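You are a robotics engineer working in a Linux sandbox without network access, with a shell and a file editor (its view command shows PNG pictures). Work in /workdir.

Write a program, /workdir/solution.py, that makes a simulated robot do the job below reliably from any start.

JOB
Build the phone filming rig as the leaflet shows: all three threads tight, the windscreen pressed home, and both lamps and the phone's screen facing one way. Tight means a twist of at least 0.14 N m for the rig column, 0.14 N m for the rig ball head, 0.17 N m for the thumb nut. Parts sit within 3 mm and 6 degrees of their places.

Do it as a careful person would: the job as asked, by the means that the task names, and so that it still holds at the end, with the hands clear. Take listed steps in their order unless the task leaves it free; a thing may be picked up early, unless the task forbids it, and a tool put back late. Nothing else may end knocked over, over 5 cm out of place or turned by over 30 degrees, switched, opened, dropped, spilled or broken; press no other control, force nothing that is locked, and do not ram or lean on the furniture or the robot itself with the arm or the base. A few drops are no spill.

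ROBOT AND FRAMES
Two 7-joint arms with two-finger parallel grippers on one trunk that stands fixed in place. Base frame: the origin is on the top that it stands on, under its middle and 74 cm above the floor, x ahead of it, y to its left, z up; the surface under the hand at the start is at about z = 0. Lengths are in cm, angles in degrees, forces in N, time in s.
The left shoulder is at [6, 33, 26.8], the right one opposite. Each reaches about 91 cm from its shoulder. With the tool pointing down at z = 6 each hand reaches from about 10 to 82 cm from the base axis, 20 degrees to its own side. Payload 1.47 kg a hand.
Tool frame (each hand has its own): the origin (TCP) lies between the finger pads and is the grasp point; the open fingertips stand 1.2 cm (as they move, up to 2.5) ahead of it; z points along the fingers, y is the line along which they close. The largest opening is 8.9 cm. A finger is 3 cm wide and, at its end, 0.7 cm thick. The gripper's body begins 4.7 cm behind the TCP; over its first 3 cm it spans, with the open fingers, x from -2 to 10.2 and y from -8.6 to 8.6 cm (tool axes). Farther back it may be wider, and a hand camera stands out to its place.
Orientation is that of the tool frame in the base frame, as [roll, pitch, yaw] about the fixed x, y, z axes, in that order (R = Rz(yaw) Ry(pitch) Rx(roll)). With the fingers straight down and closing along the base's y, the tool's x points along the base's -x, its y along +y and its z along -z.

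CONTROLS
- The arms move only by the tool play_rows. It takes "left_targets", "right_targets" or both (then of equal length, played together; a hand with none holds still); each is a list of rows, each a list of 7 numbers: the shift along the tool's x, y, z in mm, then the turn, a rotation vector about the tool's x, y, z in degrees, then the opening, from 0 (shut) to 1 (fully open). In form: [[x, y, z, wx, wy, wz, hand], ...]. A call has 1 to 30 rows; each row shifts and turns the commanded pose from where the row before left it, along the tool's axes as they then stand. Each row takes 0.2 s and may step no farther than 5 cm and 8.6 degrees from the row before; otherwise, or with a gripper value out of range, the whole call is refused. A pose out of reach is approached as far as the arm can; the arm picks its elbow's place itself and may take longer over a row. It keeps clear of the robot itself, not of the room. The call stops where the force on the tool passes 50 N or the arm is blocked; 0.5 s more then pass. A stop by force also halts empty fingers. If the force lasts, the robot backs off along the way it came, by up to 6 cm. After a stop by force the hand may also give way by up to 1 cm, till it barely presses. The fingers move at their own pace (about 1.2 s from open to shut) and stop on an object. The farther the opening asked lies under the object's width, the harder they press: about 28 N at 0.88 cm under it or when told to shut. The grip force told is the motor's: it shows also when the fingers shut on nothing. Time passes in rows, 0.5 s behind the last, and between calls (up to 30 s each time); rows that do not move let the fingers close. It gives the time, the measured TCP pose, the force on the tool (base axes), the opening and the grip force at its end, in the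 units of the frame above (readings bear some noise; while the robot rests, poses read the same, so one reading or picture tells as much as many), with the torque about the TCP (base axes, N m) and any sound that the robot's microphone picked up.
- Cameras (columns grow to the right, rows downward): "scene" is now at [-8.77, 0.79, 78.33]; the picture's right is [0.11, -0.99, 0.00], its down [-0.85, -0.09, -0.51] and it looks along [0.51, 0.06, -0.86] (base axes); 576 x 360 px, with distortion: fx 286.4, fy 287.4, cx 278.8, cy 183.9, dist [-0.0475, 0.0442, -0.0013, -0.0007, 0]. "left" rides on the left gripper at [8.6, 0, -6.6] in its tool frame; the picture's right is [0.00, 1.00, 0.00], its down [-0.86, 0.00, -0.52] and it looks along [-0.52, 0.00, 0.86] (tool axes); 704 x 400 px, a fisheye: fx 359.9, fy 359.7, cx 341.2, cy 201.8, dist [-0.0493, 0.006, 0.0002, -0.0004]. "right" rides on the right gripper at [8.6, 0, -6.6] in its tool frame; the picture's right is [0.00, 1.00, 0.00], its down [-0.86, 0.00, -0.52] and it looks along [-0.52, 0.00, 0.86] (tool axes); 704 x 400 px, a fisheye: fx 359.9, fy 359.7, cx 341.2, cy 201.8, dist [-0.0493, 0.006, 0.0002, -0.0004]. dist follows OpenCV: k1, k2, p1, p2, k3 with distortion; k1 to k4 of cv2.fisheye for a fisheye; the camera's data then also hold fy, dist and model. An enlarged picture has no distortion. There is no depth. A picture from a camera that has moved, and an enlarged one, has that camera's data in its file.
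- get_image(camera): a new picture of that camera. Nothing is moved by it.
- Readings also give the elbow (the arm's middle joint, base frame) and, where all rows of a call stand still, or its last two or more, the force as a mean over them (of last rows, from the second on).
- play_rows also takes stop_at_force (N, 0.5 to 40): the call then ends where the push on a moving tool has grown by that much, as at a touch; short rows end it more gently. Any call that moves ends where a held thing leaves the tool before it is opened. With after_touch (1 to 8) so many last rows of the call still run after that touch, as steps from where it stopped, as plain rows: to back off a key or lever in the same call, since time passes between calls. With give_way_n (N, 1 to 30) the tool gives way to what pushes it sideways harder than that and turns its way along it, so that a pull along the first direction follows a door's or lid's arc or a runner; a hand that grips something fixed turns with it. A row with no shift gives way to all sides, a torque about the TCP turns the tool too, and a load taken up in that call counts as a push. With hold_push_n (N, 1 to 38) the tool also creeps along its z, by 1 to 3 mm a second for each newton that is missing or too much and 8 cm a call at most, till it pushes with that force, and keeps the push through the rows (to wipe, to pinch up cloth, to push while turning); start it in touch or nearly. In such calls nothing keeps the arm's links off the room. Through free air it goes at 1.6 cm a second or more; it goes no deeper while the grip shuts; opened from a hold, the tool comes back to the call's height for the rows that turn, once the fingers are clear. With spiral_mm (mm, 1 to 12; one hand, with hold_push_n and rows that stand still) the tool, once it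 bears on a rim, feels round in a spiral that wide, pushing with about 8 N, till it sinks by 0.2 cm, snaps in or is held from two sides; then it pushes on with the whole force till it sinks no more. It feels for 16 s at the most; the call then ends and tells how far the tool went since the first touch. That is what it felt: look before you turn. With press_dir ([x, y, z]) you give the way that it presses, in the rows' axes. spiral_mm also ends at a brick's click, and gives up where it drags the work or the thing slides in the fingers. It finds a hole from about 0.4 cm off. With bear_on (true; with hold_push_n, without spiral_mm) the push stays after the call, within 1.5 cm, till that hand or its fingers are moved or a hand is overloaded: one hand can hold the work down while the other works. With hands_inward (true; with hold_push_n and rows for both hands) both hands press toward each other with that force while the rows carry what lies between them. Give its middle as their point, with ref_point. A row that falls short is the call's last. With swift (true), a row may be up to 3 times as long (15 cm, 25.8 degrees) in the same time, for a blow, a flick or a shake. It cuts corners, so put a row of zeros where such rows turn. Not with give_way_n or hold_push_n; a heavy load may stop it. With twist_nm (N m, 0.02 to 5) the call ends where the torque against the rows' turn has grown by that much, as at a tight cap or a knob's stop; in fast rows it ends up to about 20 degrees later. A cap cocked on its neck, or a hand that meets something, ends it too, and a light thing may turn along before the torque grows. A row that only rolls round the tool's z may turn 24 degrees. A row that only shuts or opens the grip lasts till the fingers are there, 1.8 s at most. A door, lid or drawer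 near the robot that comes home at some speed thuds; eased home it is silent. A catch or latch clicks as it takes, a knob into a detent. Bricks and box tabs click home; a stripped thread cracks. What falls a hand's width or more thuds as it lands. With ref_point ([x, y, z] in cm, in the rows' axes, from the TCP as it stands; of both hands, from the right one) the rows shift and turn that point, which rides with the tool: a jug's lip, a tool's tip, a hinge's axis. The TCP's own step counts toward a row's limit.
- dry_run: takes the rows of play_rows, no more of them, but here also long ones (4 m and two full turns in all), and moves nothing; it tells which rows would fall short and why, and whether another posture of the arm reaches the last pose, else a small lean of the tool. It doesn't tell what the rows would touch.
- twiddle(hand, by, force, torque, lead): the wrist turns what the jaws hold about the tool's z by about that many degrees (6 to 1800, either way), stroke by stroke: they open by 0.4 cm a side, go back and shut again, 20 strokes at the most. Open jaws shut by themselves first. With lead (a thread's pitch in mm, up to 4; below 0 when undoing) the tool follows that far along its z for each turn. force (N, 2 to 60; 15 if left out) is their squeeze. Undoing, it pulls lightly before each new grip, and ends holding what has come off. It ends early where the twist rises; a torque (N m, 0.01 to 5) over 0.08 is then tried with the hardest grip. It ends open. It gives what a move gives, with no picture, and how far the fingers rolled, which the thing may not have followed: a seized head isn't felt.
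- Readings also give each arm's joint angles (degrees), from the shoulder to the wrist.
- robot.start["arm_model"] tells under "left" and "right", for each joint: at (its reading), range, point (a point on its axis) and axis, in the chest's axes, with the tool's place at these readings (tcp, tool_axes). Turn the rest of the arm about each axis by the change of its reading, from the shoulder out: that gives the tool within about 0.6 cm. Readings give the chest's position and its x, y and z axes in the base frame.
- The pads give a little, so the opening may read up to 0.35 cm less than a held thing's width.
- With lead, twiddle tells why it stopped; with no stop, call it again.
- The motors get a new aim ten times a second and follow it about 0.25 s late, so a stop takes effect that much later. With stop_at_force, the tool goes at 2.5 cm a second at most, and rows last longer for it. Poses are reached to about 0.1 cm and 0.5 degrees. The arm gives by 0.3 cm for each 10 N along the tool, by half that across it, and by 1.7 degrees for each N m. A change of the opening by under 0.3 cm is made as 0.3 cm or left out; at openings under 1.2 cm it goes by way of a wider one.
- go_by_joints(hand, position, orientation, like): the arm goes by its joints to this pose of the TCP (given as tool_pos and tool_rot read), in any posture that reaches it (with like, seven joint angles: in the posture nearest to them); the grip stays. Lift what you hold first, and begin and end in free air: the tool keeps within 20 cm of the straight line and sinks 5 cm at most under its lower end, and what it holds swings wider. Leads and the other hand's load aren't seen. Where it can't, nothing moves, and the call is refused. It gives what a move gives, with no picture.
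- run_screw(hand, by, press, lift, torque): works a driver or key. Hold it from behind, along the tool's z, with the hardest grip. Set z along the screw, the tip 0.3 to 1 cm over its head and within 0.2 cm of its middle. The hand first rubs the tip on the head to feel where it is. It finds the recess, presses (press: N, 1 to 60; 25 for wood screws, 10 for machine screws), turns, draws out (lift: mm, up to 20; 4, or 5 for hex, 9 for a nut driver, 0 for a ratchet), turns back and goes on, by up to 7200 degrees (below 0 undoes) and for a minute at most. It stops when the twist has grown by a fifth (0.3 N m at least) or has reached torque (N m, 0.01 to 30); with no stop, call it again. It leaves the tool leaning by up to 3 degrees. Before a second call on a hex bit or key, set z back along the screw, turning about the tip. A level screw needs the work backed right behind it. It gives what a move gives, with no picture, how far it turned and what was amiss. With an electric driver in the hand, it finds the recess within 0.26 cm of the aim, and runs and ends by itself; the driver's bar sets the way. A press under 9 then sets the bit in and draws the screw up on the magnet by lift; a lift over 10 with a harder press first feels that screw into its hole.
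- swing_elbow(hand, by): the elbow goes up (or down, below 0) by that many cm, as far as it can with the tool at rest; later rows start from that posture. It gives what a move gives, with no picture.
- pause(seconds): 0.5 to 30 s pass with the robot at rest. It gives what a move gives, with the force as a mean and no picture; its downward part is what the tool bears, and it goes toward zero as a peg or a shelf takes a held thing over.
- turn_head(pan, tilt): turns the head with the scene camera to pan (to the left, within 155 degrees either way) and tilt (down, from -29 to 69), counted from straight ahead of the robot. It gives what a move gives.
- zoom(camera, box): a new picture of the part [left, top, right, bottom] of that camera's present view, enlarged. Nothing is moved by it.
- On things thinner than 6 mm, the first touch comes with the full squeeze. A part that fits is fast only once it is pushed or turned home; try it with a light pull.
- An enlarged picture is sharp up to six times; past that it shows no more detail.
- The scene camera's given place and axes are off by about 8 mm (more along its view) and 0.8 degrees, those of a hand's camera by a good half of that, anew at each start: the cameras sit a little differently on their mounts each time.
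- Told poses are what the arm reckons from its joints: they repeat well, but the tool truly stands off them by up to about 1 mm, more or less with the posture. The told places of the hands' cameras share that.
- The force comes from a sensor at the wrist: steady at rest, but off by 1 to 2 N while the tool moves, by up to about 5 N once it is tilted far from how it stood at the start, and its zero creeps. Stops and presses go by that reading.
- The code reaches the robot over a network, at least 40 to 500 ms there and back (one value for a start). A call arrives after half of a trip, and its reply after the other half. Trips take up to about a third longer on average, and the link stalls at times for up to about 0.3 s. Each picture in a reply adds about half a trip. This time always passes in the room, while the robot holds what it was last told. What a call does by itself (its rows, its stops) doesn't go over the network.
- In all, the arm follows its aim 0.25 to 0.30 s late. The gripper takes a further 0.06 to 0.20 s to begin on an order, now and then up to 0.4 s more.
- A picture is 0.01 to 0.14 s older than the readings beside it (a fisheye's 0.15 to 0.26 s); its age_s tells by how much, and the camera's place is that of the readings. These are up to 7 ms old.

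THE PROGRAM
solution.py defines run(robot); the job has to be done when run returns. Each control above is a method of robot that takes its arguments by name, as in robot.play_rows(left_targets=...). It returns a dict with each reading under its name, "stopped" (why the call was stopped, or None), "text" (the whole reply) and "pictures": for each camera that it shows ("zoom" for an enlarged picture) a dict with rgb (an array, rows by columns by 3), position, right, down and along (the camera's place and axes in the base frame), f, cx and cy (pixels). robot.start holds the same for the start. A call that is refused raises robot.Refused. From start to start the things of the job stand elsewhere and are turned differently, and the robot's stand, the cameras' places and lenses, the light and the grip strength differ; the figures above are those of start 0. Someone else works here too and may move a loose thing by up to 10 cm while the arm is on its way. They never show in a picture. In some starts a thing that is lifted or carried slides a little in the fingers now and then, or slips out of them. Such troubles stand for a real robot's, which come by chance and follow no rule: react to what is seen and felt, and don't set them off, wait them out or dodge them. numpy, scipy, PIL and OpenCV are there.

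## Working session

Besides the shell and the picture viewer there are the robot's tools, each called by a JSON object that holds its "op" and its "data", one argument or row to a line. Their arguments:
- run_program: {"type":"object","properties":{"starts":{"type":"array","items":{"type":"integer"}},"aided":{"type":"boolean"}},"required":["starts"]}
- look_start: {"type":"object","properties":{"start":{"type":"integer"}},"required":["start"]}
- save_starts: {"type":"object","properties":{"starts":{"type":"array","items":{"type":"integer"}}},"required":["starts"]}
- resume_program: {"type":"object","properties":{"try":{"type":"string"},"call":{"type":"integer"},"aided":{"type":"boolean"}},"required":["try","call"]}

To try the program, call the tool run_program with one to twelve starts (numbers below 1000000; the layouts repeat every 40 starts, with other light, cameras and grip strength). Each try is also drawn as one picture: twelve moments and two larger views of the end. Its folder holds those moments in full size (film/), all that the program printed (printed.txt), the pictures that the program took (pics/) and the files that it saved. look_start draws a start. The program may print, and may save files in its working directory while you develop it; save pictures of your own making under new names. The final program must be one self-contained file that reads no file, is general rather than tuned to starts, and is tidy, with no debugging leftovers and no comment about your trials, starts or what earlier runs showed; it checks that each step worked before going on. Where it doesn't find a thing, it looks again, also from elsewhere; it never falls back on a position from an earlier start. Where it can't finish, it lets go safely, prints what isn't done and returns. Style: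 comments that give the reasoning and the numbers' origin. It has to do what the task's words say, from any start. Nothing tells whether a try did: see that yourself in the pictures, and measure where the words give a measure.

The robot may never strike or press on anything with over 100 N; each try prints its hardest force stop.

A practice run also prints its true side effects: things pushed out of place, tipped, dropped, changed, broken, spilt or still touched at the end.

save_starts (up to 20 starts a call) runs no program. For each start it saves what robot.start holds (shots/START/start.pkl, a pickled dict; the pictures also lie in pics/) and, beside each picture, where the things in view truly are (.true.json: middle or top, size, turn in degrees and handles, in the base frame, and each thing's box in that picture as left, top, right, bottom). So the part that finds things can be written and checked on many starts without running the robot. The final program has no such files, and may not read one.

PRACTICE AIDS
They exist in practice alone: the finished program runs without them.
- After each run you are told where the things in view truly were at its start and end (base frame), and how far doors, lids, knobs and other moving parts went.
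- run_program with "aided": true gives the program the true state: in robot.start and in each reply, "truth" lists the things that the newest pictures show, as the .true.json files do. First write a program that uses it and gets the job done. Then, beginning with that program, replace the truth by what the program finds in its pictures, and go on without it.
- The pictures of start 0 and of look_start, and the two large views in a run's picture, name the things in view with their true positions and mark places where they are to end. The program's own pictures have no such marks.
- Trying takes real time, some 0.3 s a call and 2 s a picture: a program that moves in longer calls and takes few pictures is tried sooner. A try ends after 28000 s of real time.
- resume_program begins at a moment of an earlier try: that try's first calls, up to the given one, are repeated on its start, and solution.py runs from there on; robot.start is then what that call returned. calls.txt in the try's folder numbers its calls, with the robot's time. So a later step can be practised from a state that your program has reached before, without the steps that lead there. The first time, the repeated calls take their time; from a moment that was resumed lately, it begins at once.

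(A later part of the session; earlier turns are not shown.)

```bash
cd /workdir; cd dev; for f in devlib.py e4.py e5.py e6.py e7.py e8.py offl.py sv.py t9.py pv.py ck.sh; do echo "#### $f"; cat $f; done
```

```text
#### devlib.py

import pickle,base64,zlib
np.set_printoptions(suppress=True,linewidth=200)
def note(*a):
    o=[]
    for x in a:
        if isinstance(x,Fit): o.append('q%.2f n%d '%(x.quality,x.count)+(str(np.concatenate([x.moved[:3],np.degrees(x.moved[3:])]).round(2)) if hasattr(x,'moved') else ''))
        elif isinstance(x,np.ndarray): o.append(str(x.round(2)))
        elif isinstance(x,float): o.append('%.2f'%x)
        else: o.append(str(x))
    print('[%d %.0f]'%(DEV['n'],DEV['t']),' '.join(' '.join(o).split()))
DEV=dict(n=0,t=0,limit=1500)
class Job:
    def __init__(s,robot):
        s.robot=robot; s.readings=dict(robot.start); s.parts={}; s.fixed=[]; s.hands=[Hand(s,h) for h in('left','right')]
    def other(s,h): return s.hands[h is s.hands[0]]
    def bodies(s): return list(s.parts.values())+s.fixed
    def call(s,name,**kw):
        try: r=getattr(s.robot,name)(**kw)
        except s.robot.Refused as e: note('REFUSED',name,e); raise
        DEV['n']+=1
        if DEV['n']>DEV['limit']: raise SystemExit('dev call limit')
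        if 'left_tool_pos' in r: s.readings=r; DEV['t']=r['t']
        if r.get('stopped'): note('stopped:',r['stopped'])
        if 'pictures' in r and 'zoom' in r['pictures']:
            s.pic=r['pictures']['zoom']; h=s.hands[kw['camera']=='right']
            pickle.dump(dict(pic={k:v for k,v in s.pic.items() if k!='rgb'},jpg=cv2.imencode('.jpg',s.pic['rgb'][...,::-1],[1,95])[1],T=h.T,width=h.width,side=h.side,mount=h.mount,
                parts={n:p.T for n,p in s.parts.items()},held=h.held and h.held.name),open('p%04d.pkl'%DEV['n'],'wb'))
        return r
def checkpoint(job,name):
    d=dict(n=DEV['n'],start={k:v for k,v in job.robot.start.items() if k in('arm_model','chest position','chest axes')},lens={h.side:{k:(v if k!='rgb' else v.shape) for k,v in h.lens.items()} for h in job.hands},
        readings={k:v for k,v in job.readings.items() if k not in('pictures','truth','text','arm_model')},
        parts={n:(p.T,p.fitted) for n,p in job.parts.items()},fixed=[(list(zip(b.shape.colours,b.shape.corners)),b.T) for b in job.fixed],
        hands=[dict(T=h.T,bias=h.bias,mount=h.mount,opening=h.opening,hold=h.hold,depth_error=getattr(h,'depth_error',0),held=h.held and h.held.name) for h in job.hands],extra=getattr(job,'extra',None))
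    pickle.dump(d,open('ck_%s.pkl'%name,'wb')); note('checkpoint',name)
def restore(robot,blob):
    d=pickle.loads(zlib.decompress(base64.b64decode(blob)))
    class Rb:
        def __getattr__(s,k): return getattr(robot,k)
    rb=Rb(); rb.start={**d['readings'],**d['start'],'pictures':{s:{**l,'rgb':np.zeros(l['rgb'],np.uint8)} for s,l in d['lens'].items()}}
    job=Job(rb); DEV['n']=d['n']; job.extra=d['extra']
    for n,(T,f) in d['parts'].items(): job.parts[n]=Part(n,T); job.parts[n].fitted=f
    job.fixed=[Body(Shape(*p),T) for p,T in d['fixed']]
    for h,s in zip(job.hands,d['hands']): h.__dict__.update(s); h.held=s['held'] and job.parts[s['held']]
    return job
NAMES={'cross bar':'bar','video lamp':'lamp','white lamp filter':'white filter','orange lamp filter':'orange filter','phone cradle':'cradle','teal phone':'phone','rig microphone':'microphone','rig column':'column','rig ball head':'ball head','thumb nut':'nut','foam windscreen':'windscreen','weighted rig base':'base'}
def from_truth(job,truth):
    for t in truth:
        if t['name']=='leaflet':
            if t['centre'][0]<85:
                job.fixed.append(Body(Shape(('paper',np.array([[x,y,z] for x in(-21,21) for y,z in((-9.65,0),(9.65,0),(3.7,26.5))]))),shift(*t['centre'][:2])@turn('z',t['yaw'])))
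            continue
        n=NAMES[t['name']]; sh=SHAPES[n]
        if n=='lamp': n='lamp 2' if 'lamp 1' in job.parts else 'lamp 1'
        R=turn('z',t['yaw'])@turn('x',t['tilt'])
        mid=sh.middle+([0,0,0] if n!='ball head' else [0,0,0])
        T=pose(t['centre'])@R@shift(*-mid)
        if n=='ball head': T=T@shift(-.45,0,0)
        job.parts[n]=Part(n,T)
    if 'orange filter' in job.parts: job.fixed.append(Body(Shape(('wood',box(4.8,6,(0,2.6)))),job.parts['orange filter'].T@shift(0,.5,-1.6)))
#### e4.py
def tq(h): h.rest(); return h.reading('wrist_torque')[2]
def goto_mount(job,name,recs,seat,entry,spins=None):
    P=job.parts; p=P[name]; R=[P[r] for r in recs]; r=R[-1]
    for attempt in range(2):
        m=plan_move(job,p,p.T,[upright(r.T)@seat@s for s in (spins or p.spins)],True)
        note('PLAN',name,m.hand.side,m.cost,m.grip.width,np.degrees(m.q[0]).round(),np.degrees(m.q[1]).round())
        try: take(job,p,m); break
        except Trouble as e:
            if attempt: raise
            note('TROUBLE',e); m.hand.go(shift(z=15)@m.hand.T); tr=job.call('get_image',camera=m.hand.side)['truth']
            t=min([t for t in tr if NAMES.get(t['name'])==name.rstrip(' 12')],key=lambda t:np.linalg.norm(t['centre']-p.middle())); note(t)
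            p.T=shift(*t['centre'][:2])@turn('z',t['yaw'])@shift(-.45 if name=='ball head' else 0,.15 if 'lamp' in name else 0)
    g=line_up(job,m,R,seat,entry+.8); return m,p,g,m.hand
def after(job,m,p,g,h):
    let_go(h,m.grip); p.T=g; f=measure(job,[p],[h.look(corners(p),2)],(.2,.2,1,2)); note('SITS',p.name,f); p.fitted=True
    if p.kind not in ROUND and f.quality>.6: p.T=f.T
def screw(job,name,recs,seat,entry,torque,lead):
    m,p,g,h=goto_mount(job,name,recs,seat,entry); z=g[2,3]; H=lambda:(h.T@h.hold)[2,3]-z
    turn_held(h,-170-np.degrees(h.q[6])*(1 if h.side=='right' else -1),20); note('q7',np.degrees(h.q[6]))
    F=h.rest(); h.go(shift(z=-.5)@h.T); h.slide(shift(z=-.7)@h.T,.04,stop_at_force=3); note('touch',H(),h.rest()-F)
    for i in range(4): turn_held(h,80,7,hold_push_n=4); note('turn',H(),h.force-F,h.reading('wrist_torque'),np.degrees(h.q[6]))
    for i in range(4): h.go(shift(z=.07)@h.T); note('pull',H(),h.rest()-F)
    h.go(shift(z=-.14)@h.T); h.set_width(m.grip.width+1); h.held=None
    c=g[:2,3]; h.go(shift(*(c-h.T[:2,3]))@h.T); note('recentred',h.rest())
    for i in range(3):
        h.set_width(0); note('centre',h.rest(),h.reading('wrist_torque')); h.set_width(m.grip.width+1); h.go(h.T@turn('z',-90))
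    for i in range(2):
        rr=h.command('twiddle',hand=h.side,by=1800,force=15,lead=lead,torque=torque); note(rr['text'].split('\n')[-3:],h.T[:3,3]); h.opening=h.width/FULL_WIDTH
        if rr['stopped']: break
    h.go(h.T@turn('z',-60)); t0=tq(h); h.set_width(0); o=[]
    for i in range(6): h.play([[0,0,0,0,0,.7]]); o.append(round(tq(h)-t0,2))
    note('twist',o,h.force)
    h.held=p; p.T=g; h.hold=inv(h.T)@p.T; after(job,m,p,g,h)
def put(job,name,recs,seat,entry,spins=None):
    m,p,g,h=goto_mount(job,name,recs,seat,entry,spins); job.extra=g; checkpoint(job,'over_'+name.replace(' ',''))
    note('DOWN',name,touch_down(h,g[2,3],entry)); after(job,m,p,g,h)
STAND=['base','column','ball head']
#### e5.py
def run(robot):
    job=restore(robot,BLOB); P=job.parts; DEV['limit']=DEV['n']+450
    P['column'].T=P['base'].T@shift(z=2); P['ball head'].T=P['base'].T@shift(z=8)
    put(job,'bar',STAND,shift(z=6.15)@turn('z',-90),1.75); checkpoint(job,'bar')
    screw(job,'nut',STAND,shift(z=7.35),.55,.24,1.25); checkpoint(job,'nut')
    B=P['bar']
    if B.T[1,0]>0: B.T=B.T@turn('z',180)
    for n,x in(('lamp 1',14.5),('lamp 2',-14.5),('microphone',6.4),('cradle',-6.4)):
        put(job,n,['bar'],shift(x,0,1.2),1.2)
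    checkpoint(job,'feet')
#### e6.py
def run(robot):
    job=restore(robot,BLOB); P=job.parts; DEV['limit']=DEV['n']+250
    h=job.hands[1]; p=P['nut']; B=P['bar']
    def seebar():
        v=h.look(corners(p),5); f=measure(job,[B],[v],(.1,.1,.2,6)); B.T=f.T; note('bar',f,heading(B.T[:3,0]))
    seebar()
    top=h.T.copy(); down=shift(z=1.45+.8-.8)@pose(p.T[:3,3],top[:3,:3])@shift(z=.8-fingertip(2.4))
    h.go(down); note('at',h.T[:3,3],np.degrees(h.q[6]))
    for i in range(6):
        t0=tq(h); h.set_width(0); t=tq(h)-t0; note('close',heading(h.T[:3,0]),h.width,t,h.force); h.set_width(3.6); h.go(h.T@turn('z',-9))
    t0=tq(h); h.set_width(0)
    for i in range(16):
        h.play([[0,0,0,0,0,1]]*2); note('turn',2*i+2,h.width,tq(h)-t0,h.reading('wrist_torque'),h.force,h.reading('grip_force'))
    h.set_width(3.6); h.go(top); seebar()
    h.go(down)
    for k in range(2):
        rr=h.command('twiddle',hand=h.side,by=180,force=28,lead=1.25,torque=.22); note(rr['text'].split('\n')[-3:],h.T[:3,3],h.width); h.opening=h.width/FULL_WIDTH
    h.go(top); seebar()
#### e7.py
def run(robot):
    job=restore(robot,BLOB); P=job.parts; DEV['limit']=DEV['n']+450
    m,p,g,h=goto_mount(job,'windscreen',['bar','microphone'],shift(z=4.5),3.1); z=P['microphone'].T[2,3]; H=lambda:(h.T@h.hold)[2,3]-z
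    job.extra=g; checkpoint(job,'over_wind')
    F=h.rest()
    for i in range(30):
        h.go(shift(z=-.2)@h.T,.1); f=h.rest()-F; note('down',H(),f,h.width)
        if f[2]>6: break
    let_go(h,m.grip); p.T=P['microphone'].T@shift(z=H()-retreat(p,m.grip)-1)
    f=measure(job,[p],[h.look(corners(p),2)],(.2,.6,3,.01)); p.T=f.T; note('SITS',f,p.T[2,3]-z); checkpoint(job,'wind_on')
    h.go(shift(z=2)@h.T); h.set_width(0); h.rest(1); F=h.rest(); tip=lambda:h.T[2,3]-fingertip(0)-4.7-z
    h.slide(shift(z=-4)@h.T,.1,stop_at_force=2); note('touch',tip(),h.rest()-F)
    for i in range(30):
        r=h.play([[0,0,.5,0,0,0]]*3); f=h.rest()-F; note('press',tip(),f,[l for l in r['text'].split('\n') if 'sound' in l or 'hear' in l])
        if f[2]>36: break
    h.go(shift(z=5)@h.T); h.set_width(6)
    f=measure(job,[p],[h.look(corners(p),2)],(.2,.8,3,.01)); p.T=f.T; note('SITS',f,p.T[2,3]-z); checkpoint(job,'wind')
    put(job,'white filter',['bar','lamp 2'],shift(0,-1.2,2.0),4.7)
    put(job,'phone',['bar','cradle'],shift(0,0,2.2),4.8)
    put(job,'orange filter',['bar','lamp 1'],shift(0,-1.2,2.0),4.7)
    for h in job.hands: h.park()
    job.call('zoom',camera='scene',box=[200,80,400,205]) if 0 else robot.zoom(camera='scene',box=[190,90,390,215])
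#### e8.py
def run(robot):
    job=Job(robot); T={t['name']:t for t in robot.start['truth']}; DEV['limit']=300; out=[]
    for h in job.hands: h.go(shift(z=44-h.T[2,3])@h.T,3.5)
    for h in job.hands: h.park()
    for h,sg in zip(job.hands,(1,-1)):
        for x,y in ((14,68),(34,44),(36,10),(20,12)):
            e=np.array([x,sg*y,52.])
            try: h.travel(h.camera_at(e,e*[1,1,0],heading(e-h.arm.shoulder))); h.look_wide()
            except Trouble as ex: note('trouble',h.side,x,y,ex); continue
            out.append(dict(pic=job.pic,side=h.side,width=h.width,q=[g.q for g in job.hands]))
        h.park()
    from_truth(job,robot.start['truth'])
    base=job.parts.get('base') or Part('base',shift(*T['weighted rig base']['centre'][:2]))
    for h in job.hands: calibrate(h,base,[b for b in job.bodies() if b is not base]); h.park()
    pickle.dump(dict(views=out,mounts=[h.mount for h in job.hands]),open('survey.pkl','wb'))
#### offl.py
import sys; sys.path.insert(0,'/workdir/dev')
import glob
exec(''.join(open(f).read() for f in sorted(glob.glob('/workdir/src/*.py')))+open('/workdir/dev/devlib.py').read())
import time
ALL=pickle.load(open('/workdir/dev/allT.pkl','rb'))
class FakeRobot:
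    class Refused(Exception): pass
    def __init__(s,n): s.start=pickle.load(open(f'/workdir/shots/{n}/start.pkl','rb'))
def load_ck(f): return restore(FakeRobot(0),base64.b64encode(zlib.compress(open(f,'rb').read())))
#### sv.py
from offl import *
from mont import mont
RUNS=sorted(glob.glob('/workdir/runs/019_start*'),key=lambda d:int(d.split('start')[1]))
def truth_job(n):
    job=Job(FakeRobot(n%40)); a=ALL[n%40]; from_truth(job,list(a.values()) if isinstance(a,dict) else a); return job
def load_survey(d,cal=True):
    n=int(d.split('start')[1]); r=pickle.load(open(d+'/survey.pkl','rb')); vs=[]
    for x in r['views']:
        v=View(x['pic'],r['mounts'][x['side']=='right'] if cal else np.eye(4)); v.gripper=gripper_body(v.told@inv(CAMERA),x['width']); v.side=x['side']; v.q=x['q']; v.width=x['width']; vs.append(v)
    return n,vs,r['mounts']
#### t9.py
from sv import *
def sightings(n,vs,job):
    tab={s:table_colour([v for v in vs if v.side==s]) for s in('left','right')}
    return [Sighting(v,tab[v.side],np.concatenate([POST]+[h.arm.balls(q)[:13] for h,q in zip(job.hands,v.q)])) for v in vs]
FULL=joined([Body(EMPTY_RACK,np.eye(4))]+[Body(SHAPES[n],T) for n,T in RACK.items()]).shape
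if __name__=='__main__':
  for k in SHAPES:
    print(k,[(round(lean(T)),(-T[2,:3]).round(1).tolist(),round(T[2,3],2)) for T in rests(SHAPES[k],Part(k,np.eye(4)).spins)])
  for d in RUNS[int(sys.argv[1]):int(sys.argv[2])]:
    n,vs,_=load_survey(d); job=truth_job(n); t=time.time(); S=sightings(n,vs,job); known=[]; print('==',n,round(time.time()-t,1))
    for name,shape,rest,period,tr in [('leaflet',LEAFLET,np.eye(4),360,[job.fixed[0]]),('base',SHAPES['base'],np.eye(4),1,[job.parts['base']]),('rack',FULL,np.eye(4),360,[job.fixed[1]])]+[
        (k,SHAPES[k],rests(SHAPES[k],Part(k,np.eye(4)).spins)[r],per,[p for p in job.parts.values() if p.kind==k]) for k,r,per in(('bar',0,180),('lamp',0,360),('lamp',0,360),('cradle',0,360),('ball head',1,360),('microphone',0,90),('column',1,360),('windscreen',1,360),('nut',0,1))]:
        t=time.time(); ch=Chart(S,known); G=ch.guesses(shape,rest,period,4); t1=time.time()-t; out=[]
        for sc,T in G:
            ch.last=(0,0,0); q,F=ch.confirm(shape,T); b=min(tr,key=lambda b:np.linalg.norm(b.middle()-apply(F,shape.middle)))
            ax=2 if lean(F)>45 else 0
            out.append((q,F,'%.2f>%.2f/%.2f/%d d%.1f a%d'%(sc,*ch.last,np.linalg.norm((apply(b.T,shape.middle)-apply(F,shape.middle))[:2]),wrap(heading(F[:3,ax])-heading(b.T[:3,ax]),period))))
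        best=max(out,key=lambda o:o[0]); known.append(Body(shape,best[1]))
        print('%-10s %.1f %.1f'%(name,t1,time.time()-t),' | '.join(('*' if o is best else '')+o[2] for o in out))
#### pv.py
"""pv.py run cols size n n n ... : saved pictures with the parts as believed just before"""
from offl import *
from mont import mont
def loadp(run,n):
    d=glob.glob(f'/workdir/runs/*{run}*')[0] if '/' not in run else run
    r=pickle.load(open(f'{d}/p{int(n):04d}.pkl','rb')); pic={**r['pic'],'rgb':cv2.imdecode(r['jpg'],1)[...,::-1]}
    v=View(pic,r['mount']); v.tool=v.told@inv(CAMERA); v.gripper=gripper_body(v.tool,r['width']); v.parts={n:Part(n,T) for n,T in r['parts'].items()}; v.held=r['held']; v.width=r['width']; return v
def overlay(view,bodies,others=(),gamma=.7):
    im=(255*(view.rgb[...,::-1]/255)**gamma).astype(np.uint8).copy()
    for b in bodies:
        if not view.inside(view.project(b.middle()),-300): continue
        e=Edges(view,b,[o for o in list(bodies)+list(others) if o is not b],0.15)
        pl,st=e.nearest(np.zeros(len(e.uv)),2*e.tolerance)
        for u,p,s,su in zip(e.uv,pl,st,e.sure):
            ok=abs(p)<1.5*e.tolerance and s>.2
            cv2.circle(im,tuple((u*16).astype(int)),22,((0,255,0) if su else (255,255,0)) if ok else (0,0,255),-1,cv2.LINE_AA,4)
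    return im
if __name__=='__main__':
    ims=[]
    for n in sys.argv[4:]:
        v=loadp(sys.argv[1],n); im=overlay(v,list(v.parts.values())); cv2.putText(im,n,(10,40),0,1.3,(255,0,0),3); ims.append(im)
    mont(ims,int(sys.argv[2]),int(sys.argv[3]))
#### ck.sh
#!/bin/bash
# ck.sh checkpoint.pkl -> dev/blob.py
python3 -c "
import sys,base64,zlib,pickle
b=open('$1','rb').read(); print('call',pickle.loads(b)['n'])
open('/workdir/dev/blob.py','w').write('BLOB=%r\n'%base64.b64encode(zlib.compress(b)))"
```

```bash
cd /workdir && ls runs && cat runs/016_start0/printed.txt | cut -c1-220 | head -90
```

```text
002_start1
004_start0
005_start0
006_start0
007_start0
008_start0
009_start0
010_start0
010_start41
010_start42
010_start47
011_start0
012_start0
013_start0
014_start0
015_start0
016_start0
017_start0
018_start0
019_start101
019_start104
019_start110
019_start81
019_start82
019_start84
019_start90
019_start95
[294 0] PLAN bar left 1.52 2.80 [-22. -0. -0. 158. -0. 22. -28.] [ 41. -5. -0. 133. -0. 52. -49.]
[299 608] see bar q0.96 n247 [ 0.03 -0. 0.08 -0.14 -0.09 -0.1 ]
[303 613] take bar q0.91 n406 [-0. 0.04 -0.03 -0.44 0.06 -0.04] 0.88
[307 619] width 2.80 27.80 [-0.4 -0.6 0.9]
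[309 620] hold bar q1.00 n116 [-0. 0.01 0.09 0.1 -1.5 0.08] 0.06
[311 623] lifted 2.80 [-0.3 0.1 -1.8]
[318 631] receiver ball head q0.64 n601 [-0.07 -0.02 -0. -0.17 0.04 -0.3 ]
[322 635] hold bar q1.00 n113 [-0.04 0. 0.06 -0.07 0.04 -0. ] 0.06
[323 636] checkpoint over_bar
[328 649] stopped: stopped in row 15 (left hand): the force on the tool changed by as much as was asked; the commanded pose now lies on the row's line, as far along as the tool got
[328 649] stop -0.03 [0. 0.3 0.3]
[328 649] DOWN bar -0.03
[332 653] SITS bar q0.99 n174 [ 0.09 -0.01 -0.08 0.25 -0.47 -0.17]
[332 653] checkpoint bar
[332 653] PLAN nut right 1.15 2.40 [ 65. 54. -0. 69. 0. 57. -86.] [ 51. 8. -0. 115. 0. 57. -39.]
[340 666] see nut q0.68 n99 [ 0.14 0.07 0.01 0.01 -0.01 0.58]
[344 672] take nut q0.76 n213 [ 0.01 0.03 0.04 -0.01 -0.03 0.06] 0.81
[348 678] width 2.44 27.80 [-0.4 -0.3 0. ]
[350 679] hold nut q0.95 n79 [-0.07 0.01 0.02 -0.06 -0.41 0.02] 0.07
[352 682] lifted 2.44 [-0.5 -0.5 -0.7]
[359 692] receiver ball head q0.97 n492 [ 0.11 0.03 -0.01 0.01 0.01 0.04]
[363 697] hold nut q0.95 n81 [-0.04 0.01 0.05 0.01 -0.37 0.01] 0.07
[365 700] q7 -168.70
[368 704] stopped: stopped in row 8 (right hand): the force on the tool changed by as much as was asked; the commanded pose now lies on the row's line, as far along as the tool got
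[369 705] touch 0.59 [-1.3 1.2 0.6]
[370 708] turn 0.57 [-2.6 1.9 3.9] [-0.03, -0.08, -0.01] -90.50
[371 712] turn 0.54 [-3.8 0.6 4.2] [0.01, -0.01, -0.01] -10.00
[372 715] turn 0.52 [-3.4 1.2 4.7] [-0.04, 0.02, 0.01] 70.60
[373 718] turn 0.49 [-4.2 0.5 5.8] [-0.07, 0.09, 0.01] 149.90
[375 720] pull 0.56 [-3.7 1.3 4. ]
[377 722] pull 0.63 [-3.3 1.9 2.5]
[379 724] pull 0.70 [-3.3 1.9 2.5]
[381 726] pull 0.50 [-2.6 2.5 0.8]
[385 731] recentred [-0.3 -0.1 -0.4]
[387 733] centre [-3. 0.1 0.4] [0.05, -0.02, -0.02]
[391 741] centre [ 0.1 2.4 -0.4] [0.05, -0.09, -0.03]
[395 748] centre [-3.2 -1. 0.5] [0.12, -0.03, -0.02]
[398 819] ['head pan, tilt: [6.3, 59.3]', 'fingers rolled: 1170.0', 'strokes: 7'] [37.57 5.63 18.44]
[399 864] stopped: the twist at the wrist rose to the torque asked for
[399 864] ['fingers rolled: 490.0', 'strokes: 5', 'stopped: the twist at the wrist rose to the torque asked for'] [37.68 5.6 18.32]
[414 882] twist [0.12, 0.13, 0.1, 0.1, 0.1, 0.09] [-0.8 -0.5 -0.2]
[418 887] SITS nut q0.86 n112 [ 0.03 0.03 0.09 -0.5 0.7 -0.09]
[418 887] checkpoint nut
[418 887] PLAN lamp 1 left 2.11 2.20 [55. 37. 0. 93. -0. 50. 7.] [ 53. 11. -0. 105. 0. 64. -37.]
[426 902] see lamp 1 q0.97 n238 [-0.03 0. 0.03 -0.03 0.02 -0.3 ]
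[430 908] take lamp 1 q0.98 n466 [ 0. 0.01 0.02 0.08 0.04 -0.11] 0.99
[434 914] width 2.20 28.10 [0. 0.5 0. ]
[436 915] hold lamp 1 q1.00 n87 [-0.12 0.02 0.02 -0.12 0.44 0.02] 0.09
[438 918] lifted 2.20 [-0.2 0.3 -0.9]
[445 926] receiver bar q0.99 n233 [-0.07 -0. 0.1 -0.32 0.1 -7.79]
[449 930] hold lamp 1 q1.00 n76 [-0.05 -0. 0.07 0.01 -0.2 -0.13] 0.09
[450 932] checkpoint over_lamp1
[455 944] stopped: stopped in row 14 (left hand): the force on the tool changed by as much as was asked; the commanded pose now lies on the row's line, as far along as the tool got
[455 944] stop 0.02 [0.3 0.1 1.7]
[455 944] DOWN lamp 1 0.02
[459 948] SITS lamp 1 q1.00 n117 [ 0.05 -0.02 -0.11 -0.06 0.3 -0.38]
[459 948] PLAN lamp 2 right 0.36 5.80 [ 32. 23. 0. 116. -0. 41. 21.] [ 57. 32. 0. 74. -0. 73. -114.]
[466 962] see lamp 2 q0.99 n220 [ 0.09 0.09 0.02 0.13 0.07 -0.33]
[470 969] take lamp 2 q0.96 n569 [-0.01 0.01 0.02 -0.19 -0.01 0.04] 0.94
[474 975] width 5.80 27.30 [-0.6 -0.1 0.1]
[476 976] hold lamp 2 q0.87 n293 [-0.21 -0. 0.07 -0.49 1.58 -0.2 ] 0.14
[478 980] lifted 5.80 [-1. -0.2 -1.6]
[485 989] receiver bar q0.98 n318 [ 0.08 -0.01 0.07 0.1 0.02 0.1 ]
[489 993] hold lamp 2 q0.90 n294 [-0.09 0. 0.1 -0.09 -0.07 -0.05] 0.14
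[490 994] checkpoint over_lamp2
[495 1006] stopped: stopped in row 14 (right hand): the force on the tool changed by as much as was asked; the commanded pose now lies on the row's line, as far along as the tool got
[495 1006] stop 0.04 [-0.2 1. 1.6]
[495 1006] DOWN lamp 2 0.04
[499 1011] SITS lamp 2 q0.92 n361 [ 0.06 0.03 -0.07 0.03 1.25 -0.27]
[499 1011] PLAN microphone left 0.12 1.90 [ 70. 20. -0. 119. 0. 41. -37.] [ 48. -2. -0. 120. -0. 63. -50.]
[507 1028] see microphone q0.99 n210 [-0.02 0.04 0.04 0.02 0.11 -0.07]
[510 1032] take microphone q0.99 n428 [-0.04 0.02 0.08 -0.19 -0.18 -0.08] 1.00
[514 1039] width 1.88 27.50 [-0.3 0.3 0.4]
[516 1040] hold microphone q1.00 n119 [ 0.06 0.02 -0.06 0.22 0.13 -0.11] -0.08
[518 1043] lifted 1.88 [-0.4 0.3 -0.2]
[526 1053] receiver bar q0.99 n237 [-0.07 -0.01 -0.05 -0.15 0.05 -0.17]
[530 1057] hold microphone q1.00 n60 [ 0.06 0. -0.07 -0.05 -0.09 0.05] -0.08
[531 1058] checkpoint over_microphone
[536 1071] stopped: stopped in row 17 (left hand): the force on the tool changed by as much as was asked; the commanded pose now lies on the row's line, as far along as the tool got
[536 1071] stop -0.06 [0. 0.4 1. ]
[536 1071] DOWN microphone -0.06
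[540 1076] SITS microphone q0.98 n128 [-0. -0.01 -0.05 -0.05 0.28 -0.41]
[540 1076] PLAN cradle left 0.44 0.42 [ 69. 53. -0. 63. 0. 64. 102.] [ 32. -14. 0. 132. 0. 62. -66.]
[545 1083] see cradle q0.98 n219 [-0. 0.03 0.13 -0.11 0.03 -0.4 ]
[549 1091] take cradle q0.98 n374 [-0. 0.01 0.01 0.03 -0.04 0.01] 1.00
[553 1097] width 0.40 25.90 [-0.1 0.5 0.4]
[555 1098] hold cradle q0.99 n74 [-0.01 0.01 0.07 -0. 0.04 0.11] 0.06
[557 1102] lifted 0.40 [-0.3 0.3 -0.2]
[566 1115] receiver bar q0.97 n261 [-0.04 -0.01 0.03 0.07 0.01 0.03]
[570 1119] hold cradle q1.00 n76 [-0.06 -0. 0.11 -0.06 0.03 0.25] 0.06
```

```bash
cd /workdir && cat runs/018_start0/printed.txt | cut -c1-200 | head -120; cat runs/017_start0/printed.txt | cut -c1-220 | head -50
```

```text
[580 0] PLAN windscreen left 0.32 3.40 [ 65. 5. 0. 147. -0. 28. 6.] [ 48. -3. -0. 118. -0. 65. -21.]
[585 1148] see windscreen q1.00 n164 [-0.06 -0.06 0. -0.1 0.14 -0.13]
[589 1154] take windscreen q1.00 n332 [0. 0.01 0.04 0.11 0. 0.11] 1.00
[593 1161] width 2.88 2.40 [-0.2 0.2 1. ]
[595 1162] hold windscreen q0.61 n88 [-0. 0.2 -0.01 -0.4 0.24 -0.01] -0.00
[597 1165] lifted 2.88 [-0.4 0.7 0.3]
[604 1172] receiver microphone q0.92 n290 [ 0.05 -0.03 0.04 0. -0.01 -0.06]
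[607 1176] hold windscreen q0.67 n91 [ 0.06 0.04 -0.05 -0.28 0.65 -0.04] -0.00
[608 1177] checkpoint over_wind
[611 1180] down 8.20 [ 0. 0.1 -0.1] 3.36
[613 1183] down 8.00 [ 0.1 0.3 -0.2] 3.36
[615 1185] down 7.80 [ 0. 0.1 -0.3] 3.36
[617 1187] down 7.60 [ 0.2 -0.6 2.3] 3.36
[619 1190] down 7.40 [-0.2 0.2 6. ] 3.36
[621 1192] down 7.64 [ 0.3 -0.6 6.8] 3.36
[625 1197] SITS q0.78 n172 [ 0.63 0.42 0.09 -7.82 13.11 0. ] 7.37
[625 1197] checkpoint wind_on
[632 1214] touch 6.96 [ 0.1 -0.4 0. ]
[634 1217] press 6.81 [ 0.2 -0.3 0.1] []
[636 1219] press 6.66 [ 0.2 -0.2 1.2] []
[638 1222] press 6.51 [ 0.6 -0.3 3.5] []
[640 1224] press 6.36 [ 0.4 -0.2 5.1] []
[642 1226] press 6.51 [ 0.3 -0.3 6.9] []
[644 1229] press 6.36 [-0.2 -0.9 8.7] []
[646 1231] press 6.46 [-0.3 -1. 9.9] []
[648 1234] press 6.31 [-0.5 -1.2 12.3] []
[650 1236] press 6.16 [-0.7 -1.6 13.6] []
[652 1239] press 6.35 [-1.5 -1.6 15. ] []
[654 1241] press 6.20 [-2.1 -2.1 16.2] []
[656 1244] press 6.05 [-2.3 -1.6 14.8] []
[658 1246] press 5.90 [-2.4 -2. 9.3] []
[660 1249] press 4.90 [-1. -1.6 3. ] []
[662 1251] press 4.75 [-0.9 -1.6 2.8] []
[664 1254] press 4.60 [-0.8 -1.5 3.8] []
[666 1256] press 4.45 [-0.6 -1.7 4.8] ['heard: snap']
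[668 1259] press 4.53 [-0.7 -1.6 5.9] []
[670 1261] press 4.38 [-0.9 -1.5 8.3] []
[672 1264] press 4.52 [-1.4 -1.3 9.9] []
[674 1266] press 4.37 [-1.5 -1.5 12.3] []
[676 1269] press 4.51 [-2. -1.7 13.9] []
[678 1271] press 4.36 [-2.3 -1.8 16.5] []
[680 1274] press 4.51 [-2.5 -1.8 18.2] []
[682 1276] press 4.36 [-2.6 -1.9 20.8] []
[684 1279] press 4.52 [-2.8 -1.8 22.2] []
[686 1281] press 4.37 [-3.2 -2.2 25. ] []
[688 1284] press 4.48 [-3.3 -2.4 26.5] []
[690 1286] press 4.33 [-3.5 -2.2 29.1] []
[692 1289] press 4.49 [-3.5 -2.3 30.6] []
[696 1293] SITS q0.98 n150 [ 0.09 0.03 -2.38 4.57 -7.07 0. ] 4.92
[696 1293] checkpoint wind
[696 1293] PLAN white filter left 2.05 0.30 [ 63. 55. -0. 57. -0. 68. -27.] [ 21. -24. 0. 137. 0. 67. -77.]
[701 1301] see white filter q0.92 n133 [-0.04 0.05 0.12 -0.02 0.1 -0.07]
[705 1307] take white filter q0.93 n248 [-0. -0. 0.01 0.03 -0.04 0.11] 0.94
[709 1313] width 0.28 24.70 [-0.4 0.1 0.6]
[711 1314] hold white filter q1.00 n33 [ 0.08 0.03 0.21 0.42 0.04 -0.25] 0.12
[713 1317] lifted 0.32 [-0.4 0.7 0.8]
[721 1328] receiver lamp 2 q0.96 n408 [-0.06 -0.07 -0.02 -0. -0.02 0.85]
[725 1333] hold white filter q0.90 n87 [-0.05 0.01 -0.04 0.37 -0.13 0.11] 0.12
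[726 1334] checkpoint over_whitefilter
[732 1352] stopped: stopped in row 15 (left hand): the force on the tool changed by as much as was asked; the commanded pose now lies on the row's line, as far along as the tool got
[732 1352] stop 0.04 [ 1.1 -0.1 1.2]
[732 1352] DOWN white filter 0.04
[736 1357] SITS white filter q0.97 n119 [-0.1 0.06 0.03 -0.16 -0.97 0.18]
[736 1357] PLAN phone right 0.20 0.86 [ 6. -7. 0. 139. 0. 48. -84.] [ 54. 15. -0. 83. 0. 82. -28.]
[742 1368] see phone q0.99 n170 [ 0.07 0.02 0.01 -0.09 -0.13 0.06]
[746 1373] take phone q0.99 n322 [ 0.02 -0.01 0.05 0.01 0.1 0.02] 0.99
[750 1380] width 0.84 28.30 [-0.1 0.1 -0.1]
[752 1381] hold phone q1.00 n78 [-0.18 0. 0.01 0.15 -0.35 0.16] 0.12
[754 1384] lifted 0.84 [-0.5 0.4 -2.4]
[760 1391] receiver cradle q0.92 n360 [ 0.13 0. -0. -0. -0.02 0.05]
[763 1395] hold phone q0.98 n92 [ 0.02 0.01 0.02 -0.16 0.9 -0.01] 0.12
[764 1396] checkpoint over_phone
[767 1402] stopped: stopped in row 10 (right hand): the force on the tool changed by as much as was asked; the commanded pose now lies on the row's line, as far along as the tool got
[767 1402] stop 4.90 [ 0. -0.2 0.5]
[769 1404] bears 4.78 [ 0.1 -0.3 4. ] [0.05, -0.05, -0.01]
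[769 1404] DOWN phone 4.78
[773 1409] SITS phone q0.64 n107 [-0.12 0.04 0.01 -0.12 -0.85 0.27]
[773 1409] PLAN orange filter right 1.87 0.30 [ 6. -8. 0. 152. 0. 37. -83.] [ 41. -19. -0. 133. -0. 66. -41.]
[778 1415] see orange filter q0.91 n133 [ 0.06 0.03 0.04 -0.03 -0.14 0.1 ]
[782 1421] take orange filter q0.94 n277 [ 0.04 -0.01 0.08 -0.01 0.1 -0.03] 0.95
[786 1427] width 0.28 25.10 [-1. 0.1 -0.2]
[788 1428] hold orange filter q0.97 n66 [0.1 0.02 0.06 0.06 0.16 0. ] -0.02
[790 1432] lifted 0.28 [-0.6 0. -0.6]
[796 1437] receiver lamp 1 q0.83 n413 [ 0.01 0.02 0.13 -0.01 0.01 1.09]
[799 1440] hold orange filter q0.97 n77 [ 0.03 -0.01 -0.07 -0.34 -0.6 0.03] -0.02
[800 1441] checkpoint over_orangefilter
[806 1460] stopped: stopped in row 13 (right hand): the force on the tool changed by as much as was asked; the commanded pose now lies on the row's line, as far along as the tool got
[806 1460] stop -0.02 [-0.2 0.4 1. ]
[806 1460] DOWN orange filter -0.02
[810 1464] SITS orange filter q1.00 n93 [-0.01 0.04 0.01 0.17 -0.12 0.3 ]
[420 888] bar q0.98 n250 [ 0.02 0.02 0.11 -0.17 0.09 -7.69] 81.81
[421 890] at [37.64 5.57 18.48] -2.70
[424 894] close 56.51 2.36 -0.02 [-0.6 -0.6 0.6]
[429 900] close 65.52 2.44 0.00 [-0.2 -0.3 0. ]
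[434 906] close 74.52 2.44 0.01 [-1.4 0. -0.2]
[439 913] close 83.52 2.36 0.04 [-0.3 -0.1 -0.3]
[444 919] close 92.52 2.24 0.00 [-0.3 -0.4 -0.3]
[449 925] close 101.52 2.40 -0.02 [-1.2 -0.2 -0.1]
[455 933] turn 2 2.44 0.17 [0.1, -0.15, 0.15] [-0.7 -0.6 -0.6] 28.20
[457 935] turn 4 2.44 0.14 [0.13, -0.21, 0.12] [-0.5 0. -0.2] 28.30
[459 937] turn 6 2.40 0.14 [0.11, -0.2, 0.12] [-0.8 2.7 -0.6] 27.80
[461 939] turn 8 2.40 0.12 [0.08, -0.14, 0.1] [-0.8 0.7 -0.4] 27.60
[463 942] turn 10 2.40 0.11 [0.08, -0.12, 0.09] [-0.6 0.5 -0.5] 27.60
[465 944] turn 12 2.36 0.11 [0.06, -0.14, 0.09] [-0.8 2.7 -0.4] 27.40
[467 946] turn 14 2.32 0.10 [0.13, -0.15, 0.08] [-0.7 2.4 -0.3] 28.10
[469 948] turn 16 2.32 0.01 [0.17, -0.09, -0.01] [-0.8 2.7 -0.2] 28.20
[471 951] turn 18 2.28 0.10 [-0.01, -0.12, 0.08] [-0.5 3. -0.2] 29.20
[473 953] turn 20 2.24 0.19 [0.08, -0.07, 0.17] [-0.9 -0.3 -0.6] 27.70
[475 955] turn 22 2.24 0.24 [0.1, -0.1, 0.22] [-0.8 -0.7 -0.5] 28.50
[477 958] turn 24 2.28 0.25 [0.09, -0.09, 0.23] [-0.7 -0.7 -0.3] 27.80
[479 960] turn 26 2.28 0.25 [0.09, -0.11, 0.23] [-0.9 -0.5 -0.7] 28.10
[481 962] turn 28 2.28 0.25 [0.05, -0.14, 0.23] [-1.1 -0.5 -0.3] 27.80
[483 964] turn 30 2.28 0.27 [0.1, -0.06, 0.25] [-1. 0.9 -0.3] 28.00
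[485 967] turn 32 2.28 0.26 [0.0, -0.13, 0.24] [-0.7 0. -0.1] 27.90
[489 971] bar q1.00 n214 [-0. -0.02 0. -0.07 0.08 -0.06] 81.75
[491 985] stopped: the twist at the wrist rose to the torque asked for
[491 985] ['fingers rolled: 1.0', 'strokes: 2', 'stopped: the twist at the wrist rose to the torque asked for'] [37.62 5.63 18.51] 3.68
[492 998] stopped: the twist at the wrist rose to the torque asked for
[492 998] ['fingers rolled: 1.0', 'strokes: 2', 'stopped: the twist at the wrist rose to the torque asked for'] [37.64 5.63 18.5 ] 3.64
[495 1001] bar q0.98 n172 [ 0.01 -0.02 0.01 -0.05 0.06 1.88] 83.63
```

```bash
cd /workdir && cat runs/014_start0/printed.txt | cut -c1-200 | head -40; echo; grep -n "" runs/015_start0/printed.txt | cut -c1-200 | head -42; echo; cat runs/013_start0/printed.txt | cut -c1-200 | head -60
```

```text
[196 382] weigh [ 0.5 0.4 -2.9]
[198 384] weigh [ 0.9 0.8 -6. ]
[200 386] weigh [ 2.2 2.4 -10.7]
[202 388] weigh [ 1.8 2.2 -12.2]
[204 390] weigh [ 0.2 0.3 -16.4]
[206 392] weigh [ 0. -0.3 -16.4]
[208 394] weigh [ -0.1 0.2 -16.3]
[210 396] weigh [ 0.2 0.1 -16.1]
[213 402] PLAN ball head left 0.07 3.95 [ 9.72 6.26 0.03 139.65 -0.21 34.1 9.77] [ 40.94 -3.4 0.03 135.19 -0.02 48.14 10.96]
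[220 414] take ball head q0.98 n242 [-0.02 0.14 0.08 -0.14 -0.03 0.21]
[223 418] take ball head q0.46 n516 [ 0.01 0. 0.01 -0.01 0.03 0.01]
Traceback (most recent call last):
  File "solution.py", line 1217, in run
    screw(job,'ball head','column',shift(z=6),.7,.22,1.5); checkpoint(job,'head')
    ~~~~~^^^^^^^^^^^^^^^^^^^^^^^^^^^^^^^^^^^^^^^^^^^^^^^^
  File "solution.py", line 1192, in screw
    m,p,r,h=goto_mount(job,name,rec,seat,entry); z=(r.T@seat)[2,3]; H=lambda:(h.T@h.hold)[2,3]-z
            ~~~~~~~~~~^^^^^^^^^^^^^^^^^^^^^^^^^
  File "solution.py", line 1188, in goto_mount
    take(job,p,m); line_up(job,m,r,seat,entry+.8); return m,p,r,m.hand
    ~~~~^^^^^^^^^
  File "solution.py", line 1022, in take
    raise Trouble("the part isn't where it was")
<run_path>.Trouble: the part isn't where it was

1:[195 381] PLAN ball head left 0.07 3.95 [ 9.72 6.26 0.03 139.65 -0.21 34.1 9.77] [ 40.94 -3.4 0.03 135.19 -0.02 48.14 10.96]
2:[202 393] take ball head q0.97 n242 [ 0.01 0.13 0.08 -0.14 -0.05 -0.23]
3:[205 396] take ball head q0.00 n274 [0. 0. 0. 0. 0. 0.]
4:[205 396] TROUBLE the part isn't where it was
5:[207 400] {'name': 'rig ball head', 'centre': [45.5, 34.5, 4.0], 'size': [4.9, 4.0, 7.9], 'yaw': 173.0, 'tilt': 0, 'foot_top_z': [0.0, 7.9]}
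6:[207 400] PLAN ball head left 0.09 3.95 [ -2.06 3.69 -0.03 143.1 -0.01 33.21 -9.08] [ 40.94 -3.35 0.03 135.12 -0.01 48.23 10.94]
7:[212 404] take ball head q1.00 n242 [ 0.03 0.01 0.11 -0. 0.01 0.42]
8:[215 407] take ball head q1.00 n276 [ 0. -0.01 0.03 -0. -0. 0. ]
9:[219 414] width 3.96 27.00 [-0.3 0.2 0.1]
10:[221 417] lifted 3.96 [-0.3 0. -0.9]
11:[223 418] hold ball head q0.97 n217 [-0.02 0.01 -0.03 0.06 0.34 0. ]
12:[226 422] receiver column q0.87 n29 [-0.11 -0.02 0. -0. 0.04 -0. ]
13:[228 424] hold ball head q0.95 n215 [-0. -0. -0. -0.07 -0.03 0. ]
14:[228 424] off [49.51 0.24 29.89 -0. -0.16 0.2 ]
15:[232 428] receiver column q0.78 n30 [ 0.04 0.01 -0.02 -0.03 -0.02 -0.02]
16:[232 428] hold ball head q0.89 n83 [ 0. -0.01 0.01 0.03 0.17 -0.01]
17:[232 428] off [ 0.33 0.03 -0.14 -0.06 -0.23 -0.28]
18:[235 430] receiver column q0.82 n32 [-0.02 -0.01 -0.02 -0.02 -0.01 -0.02]
19:[235 430] hold ball head q0.90 n87 [ 0. 0.01 -0. 0.18 0.01 -0. ]
20:[235 430] off [ 0.02 -0.13 0.13 0.06 0.15 0.24]
21:[237 438] q7 151.90
22:[240 443] stopped: stopped in row 11 (left hand): the force on the tool changed by as much as was asked; the commanded pose now lies on the row's line, as far along as the tool got
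23:[241 444] touch 0.58 [-2.9 0.3 2.3]
24:[242 447] turn 0.55 [-2.7 -1.5 4.6] [-0.05, 0.03, 0.04] 82.00
25:[243 450] turn 0.54 [-6.5 0.5 7.4] [-0.21, 0.04, 0.04] 17.80
26:[244 454] turn 0.51 [-3.7 -0.9 3.5] [-0.04, 0.2, 0.05] -55.00
27:[245 457] turn 0.47 [-3.5 1.5 5.5] [-0.11, -0.03, 0.05] -132.00
28:[247 459] pull 0.54 [-2.5 0.8 2.9]
29:[249 461] pull 0.61 [-2.2 1. 3. ]
30:[251 463] pull 0.68 [-2.2 0.3 0.2]
31:[253 465] pull 0.47 [-2. -0.5 -3. ]
32:[257 469] recentred [-0.1 0. -0.1]
33:[259 472] centre [-0.1 0.4 0.3] [-0.04, -0.01, 0.02]
34:[263 479] centre [-3.5 0.3 1.5] [0.02, -0.05, 0.03]
35:[267 487] centre [-0.1 0.2 0.5] [-0.02, 0.0, 0.02]
36:[270 570] stopped: the twist at the wrist rose to the torque asked for
37:[270 570] ['fingers rolled: 1114.0', 'strokes: 8', 'stopped: the twist at the wrist rose to the torque asked for'] [37.46 5.54 14.66]
38:[289 593] twist [0.2, 0.23, 0.25, 0.24, 0.24, 0.26, 0.24, 0.25] [-0.4 0.2 0. ]
39:[294 599] SITS ball head q0.94 n160 [ 0. 0.02 0.18 -0.35 -0.11 0.62] [ 0.12 -0.05 1.76 0.05 0.27 10.9 ]
40:[294 599] checkpoint head
41:[294 599] PLAN bar left 1.52 2.80 [-21.81 -0.21 -0.11 157.77 -0.01 22.44 -27.91] [ 41.2 -5.69 -0.13 133.23 -0.02 52.45 -48.9 ]
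42:[300 606] take bar q0.98 n189 [ 0.03 0.06 -0.02 0.17 0.16 -0.11]

[194 384] zero -0.01 [ 0.1 -0.2 -0.7]
[196 386] shut -0.03 [-0.2 -0.1 -0.6] 2.40
[212 403] -1 [-0.21, -0.2, -0.18, -0.2, -0.17, -0.2, -0.19, -0.18] [-0.6 -0.3 -0.2]
[220 411] -3 [-0.14, -0.13, -0.08, -0.03] [ 0.1 -0.2 -0.2]
[232 423] 3 [0.03, 0.09, 0.1, 0.12, 0.17, 0.17] [ 0. -0.3 0.2]
[262 454] 1 [0.22, 0.18, 0.21, 0.19, 0.21, 0.18, 0.2, 0.22, 0.21, 0.18, 0.15, 0.17, 0.19, 0.23, 0.26] [ 0.7 -0.1 -0.4]
[286 480] 4 [0.3, 0.25, 0.24, 0.2, 0.19, 0.25, 0.31, 0.26, 0.26, 0.21, 0.2, 0.3] [-0.3 -0.1 -0.4]
```

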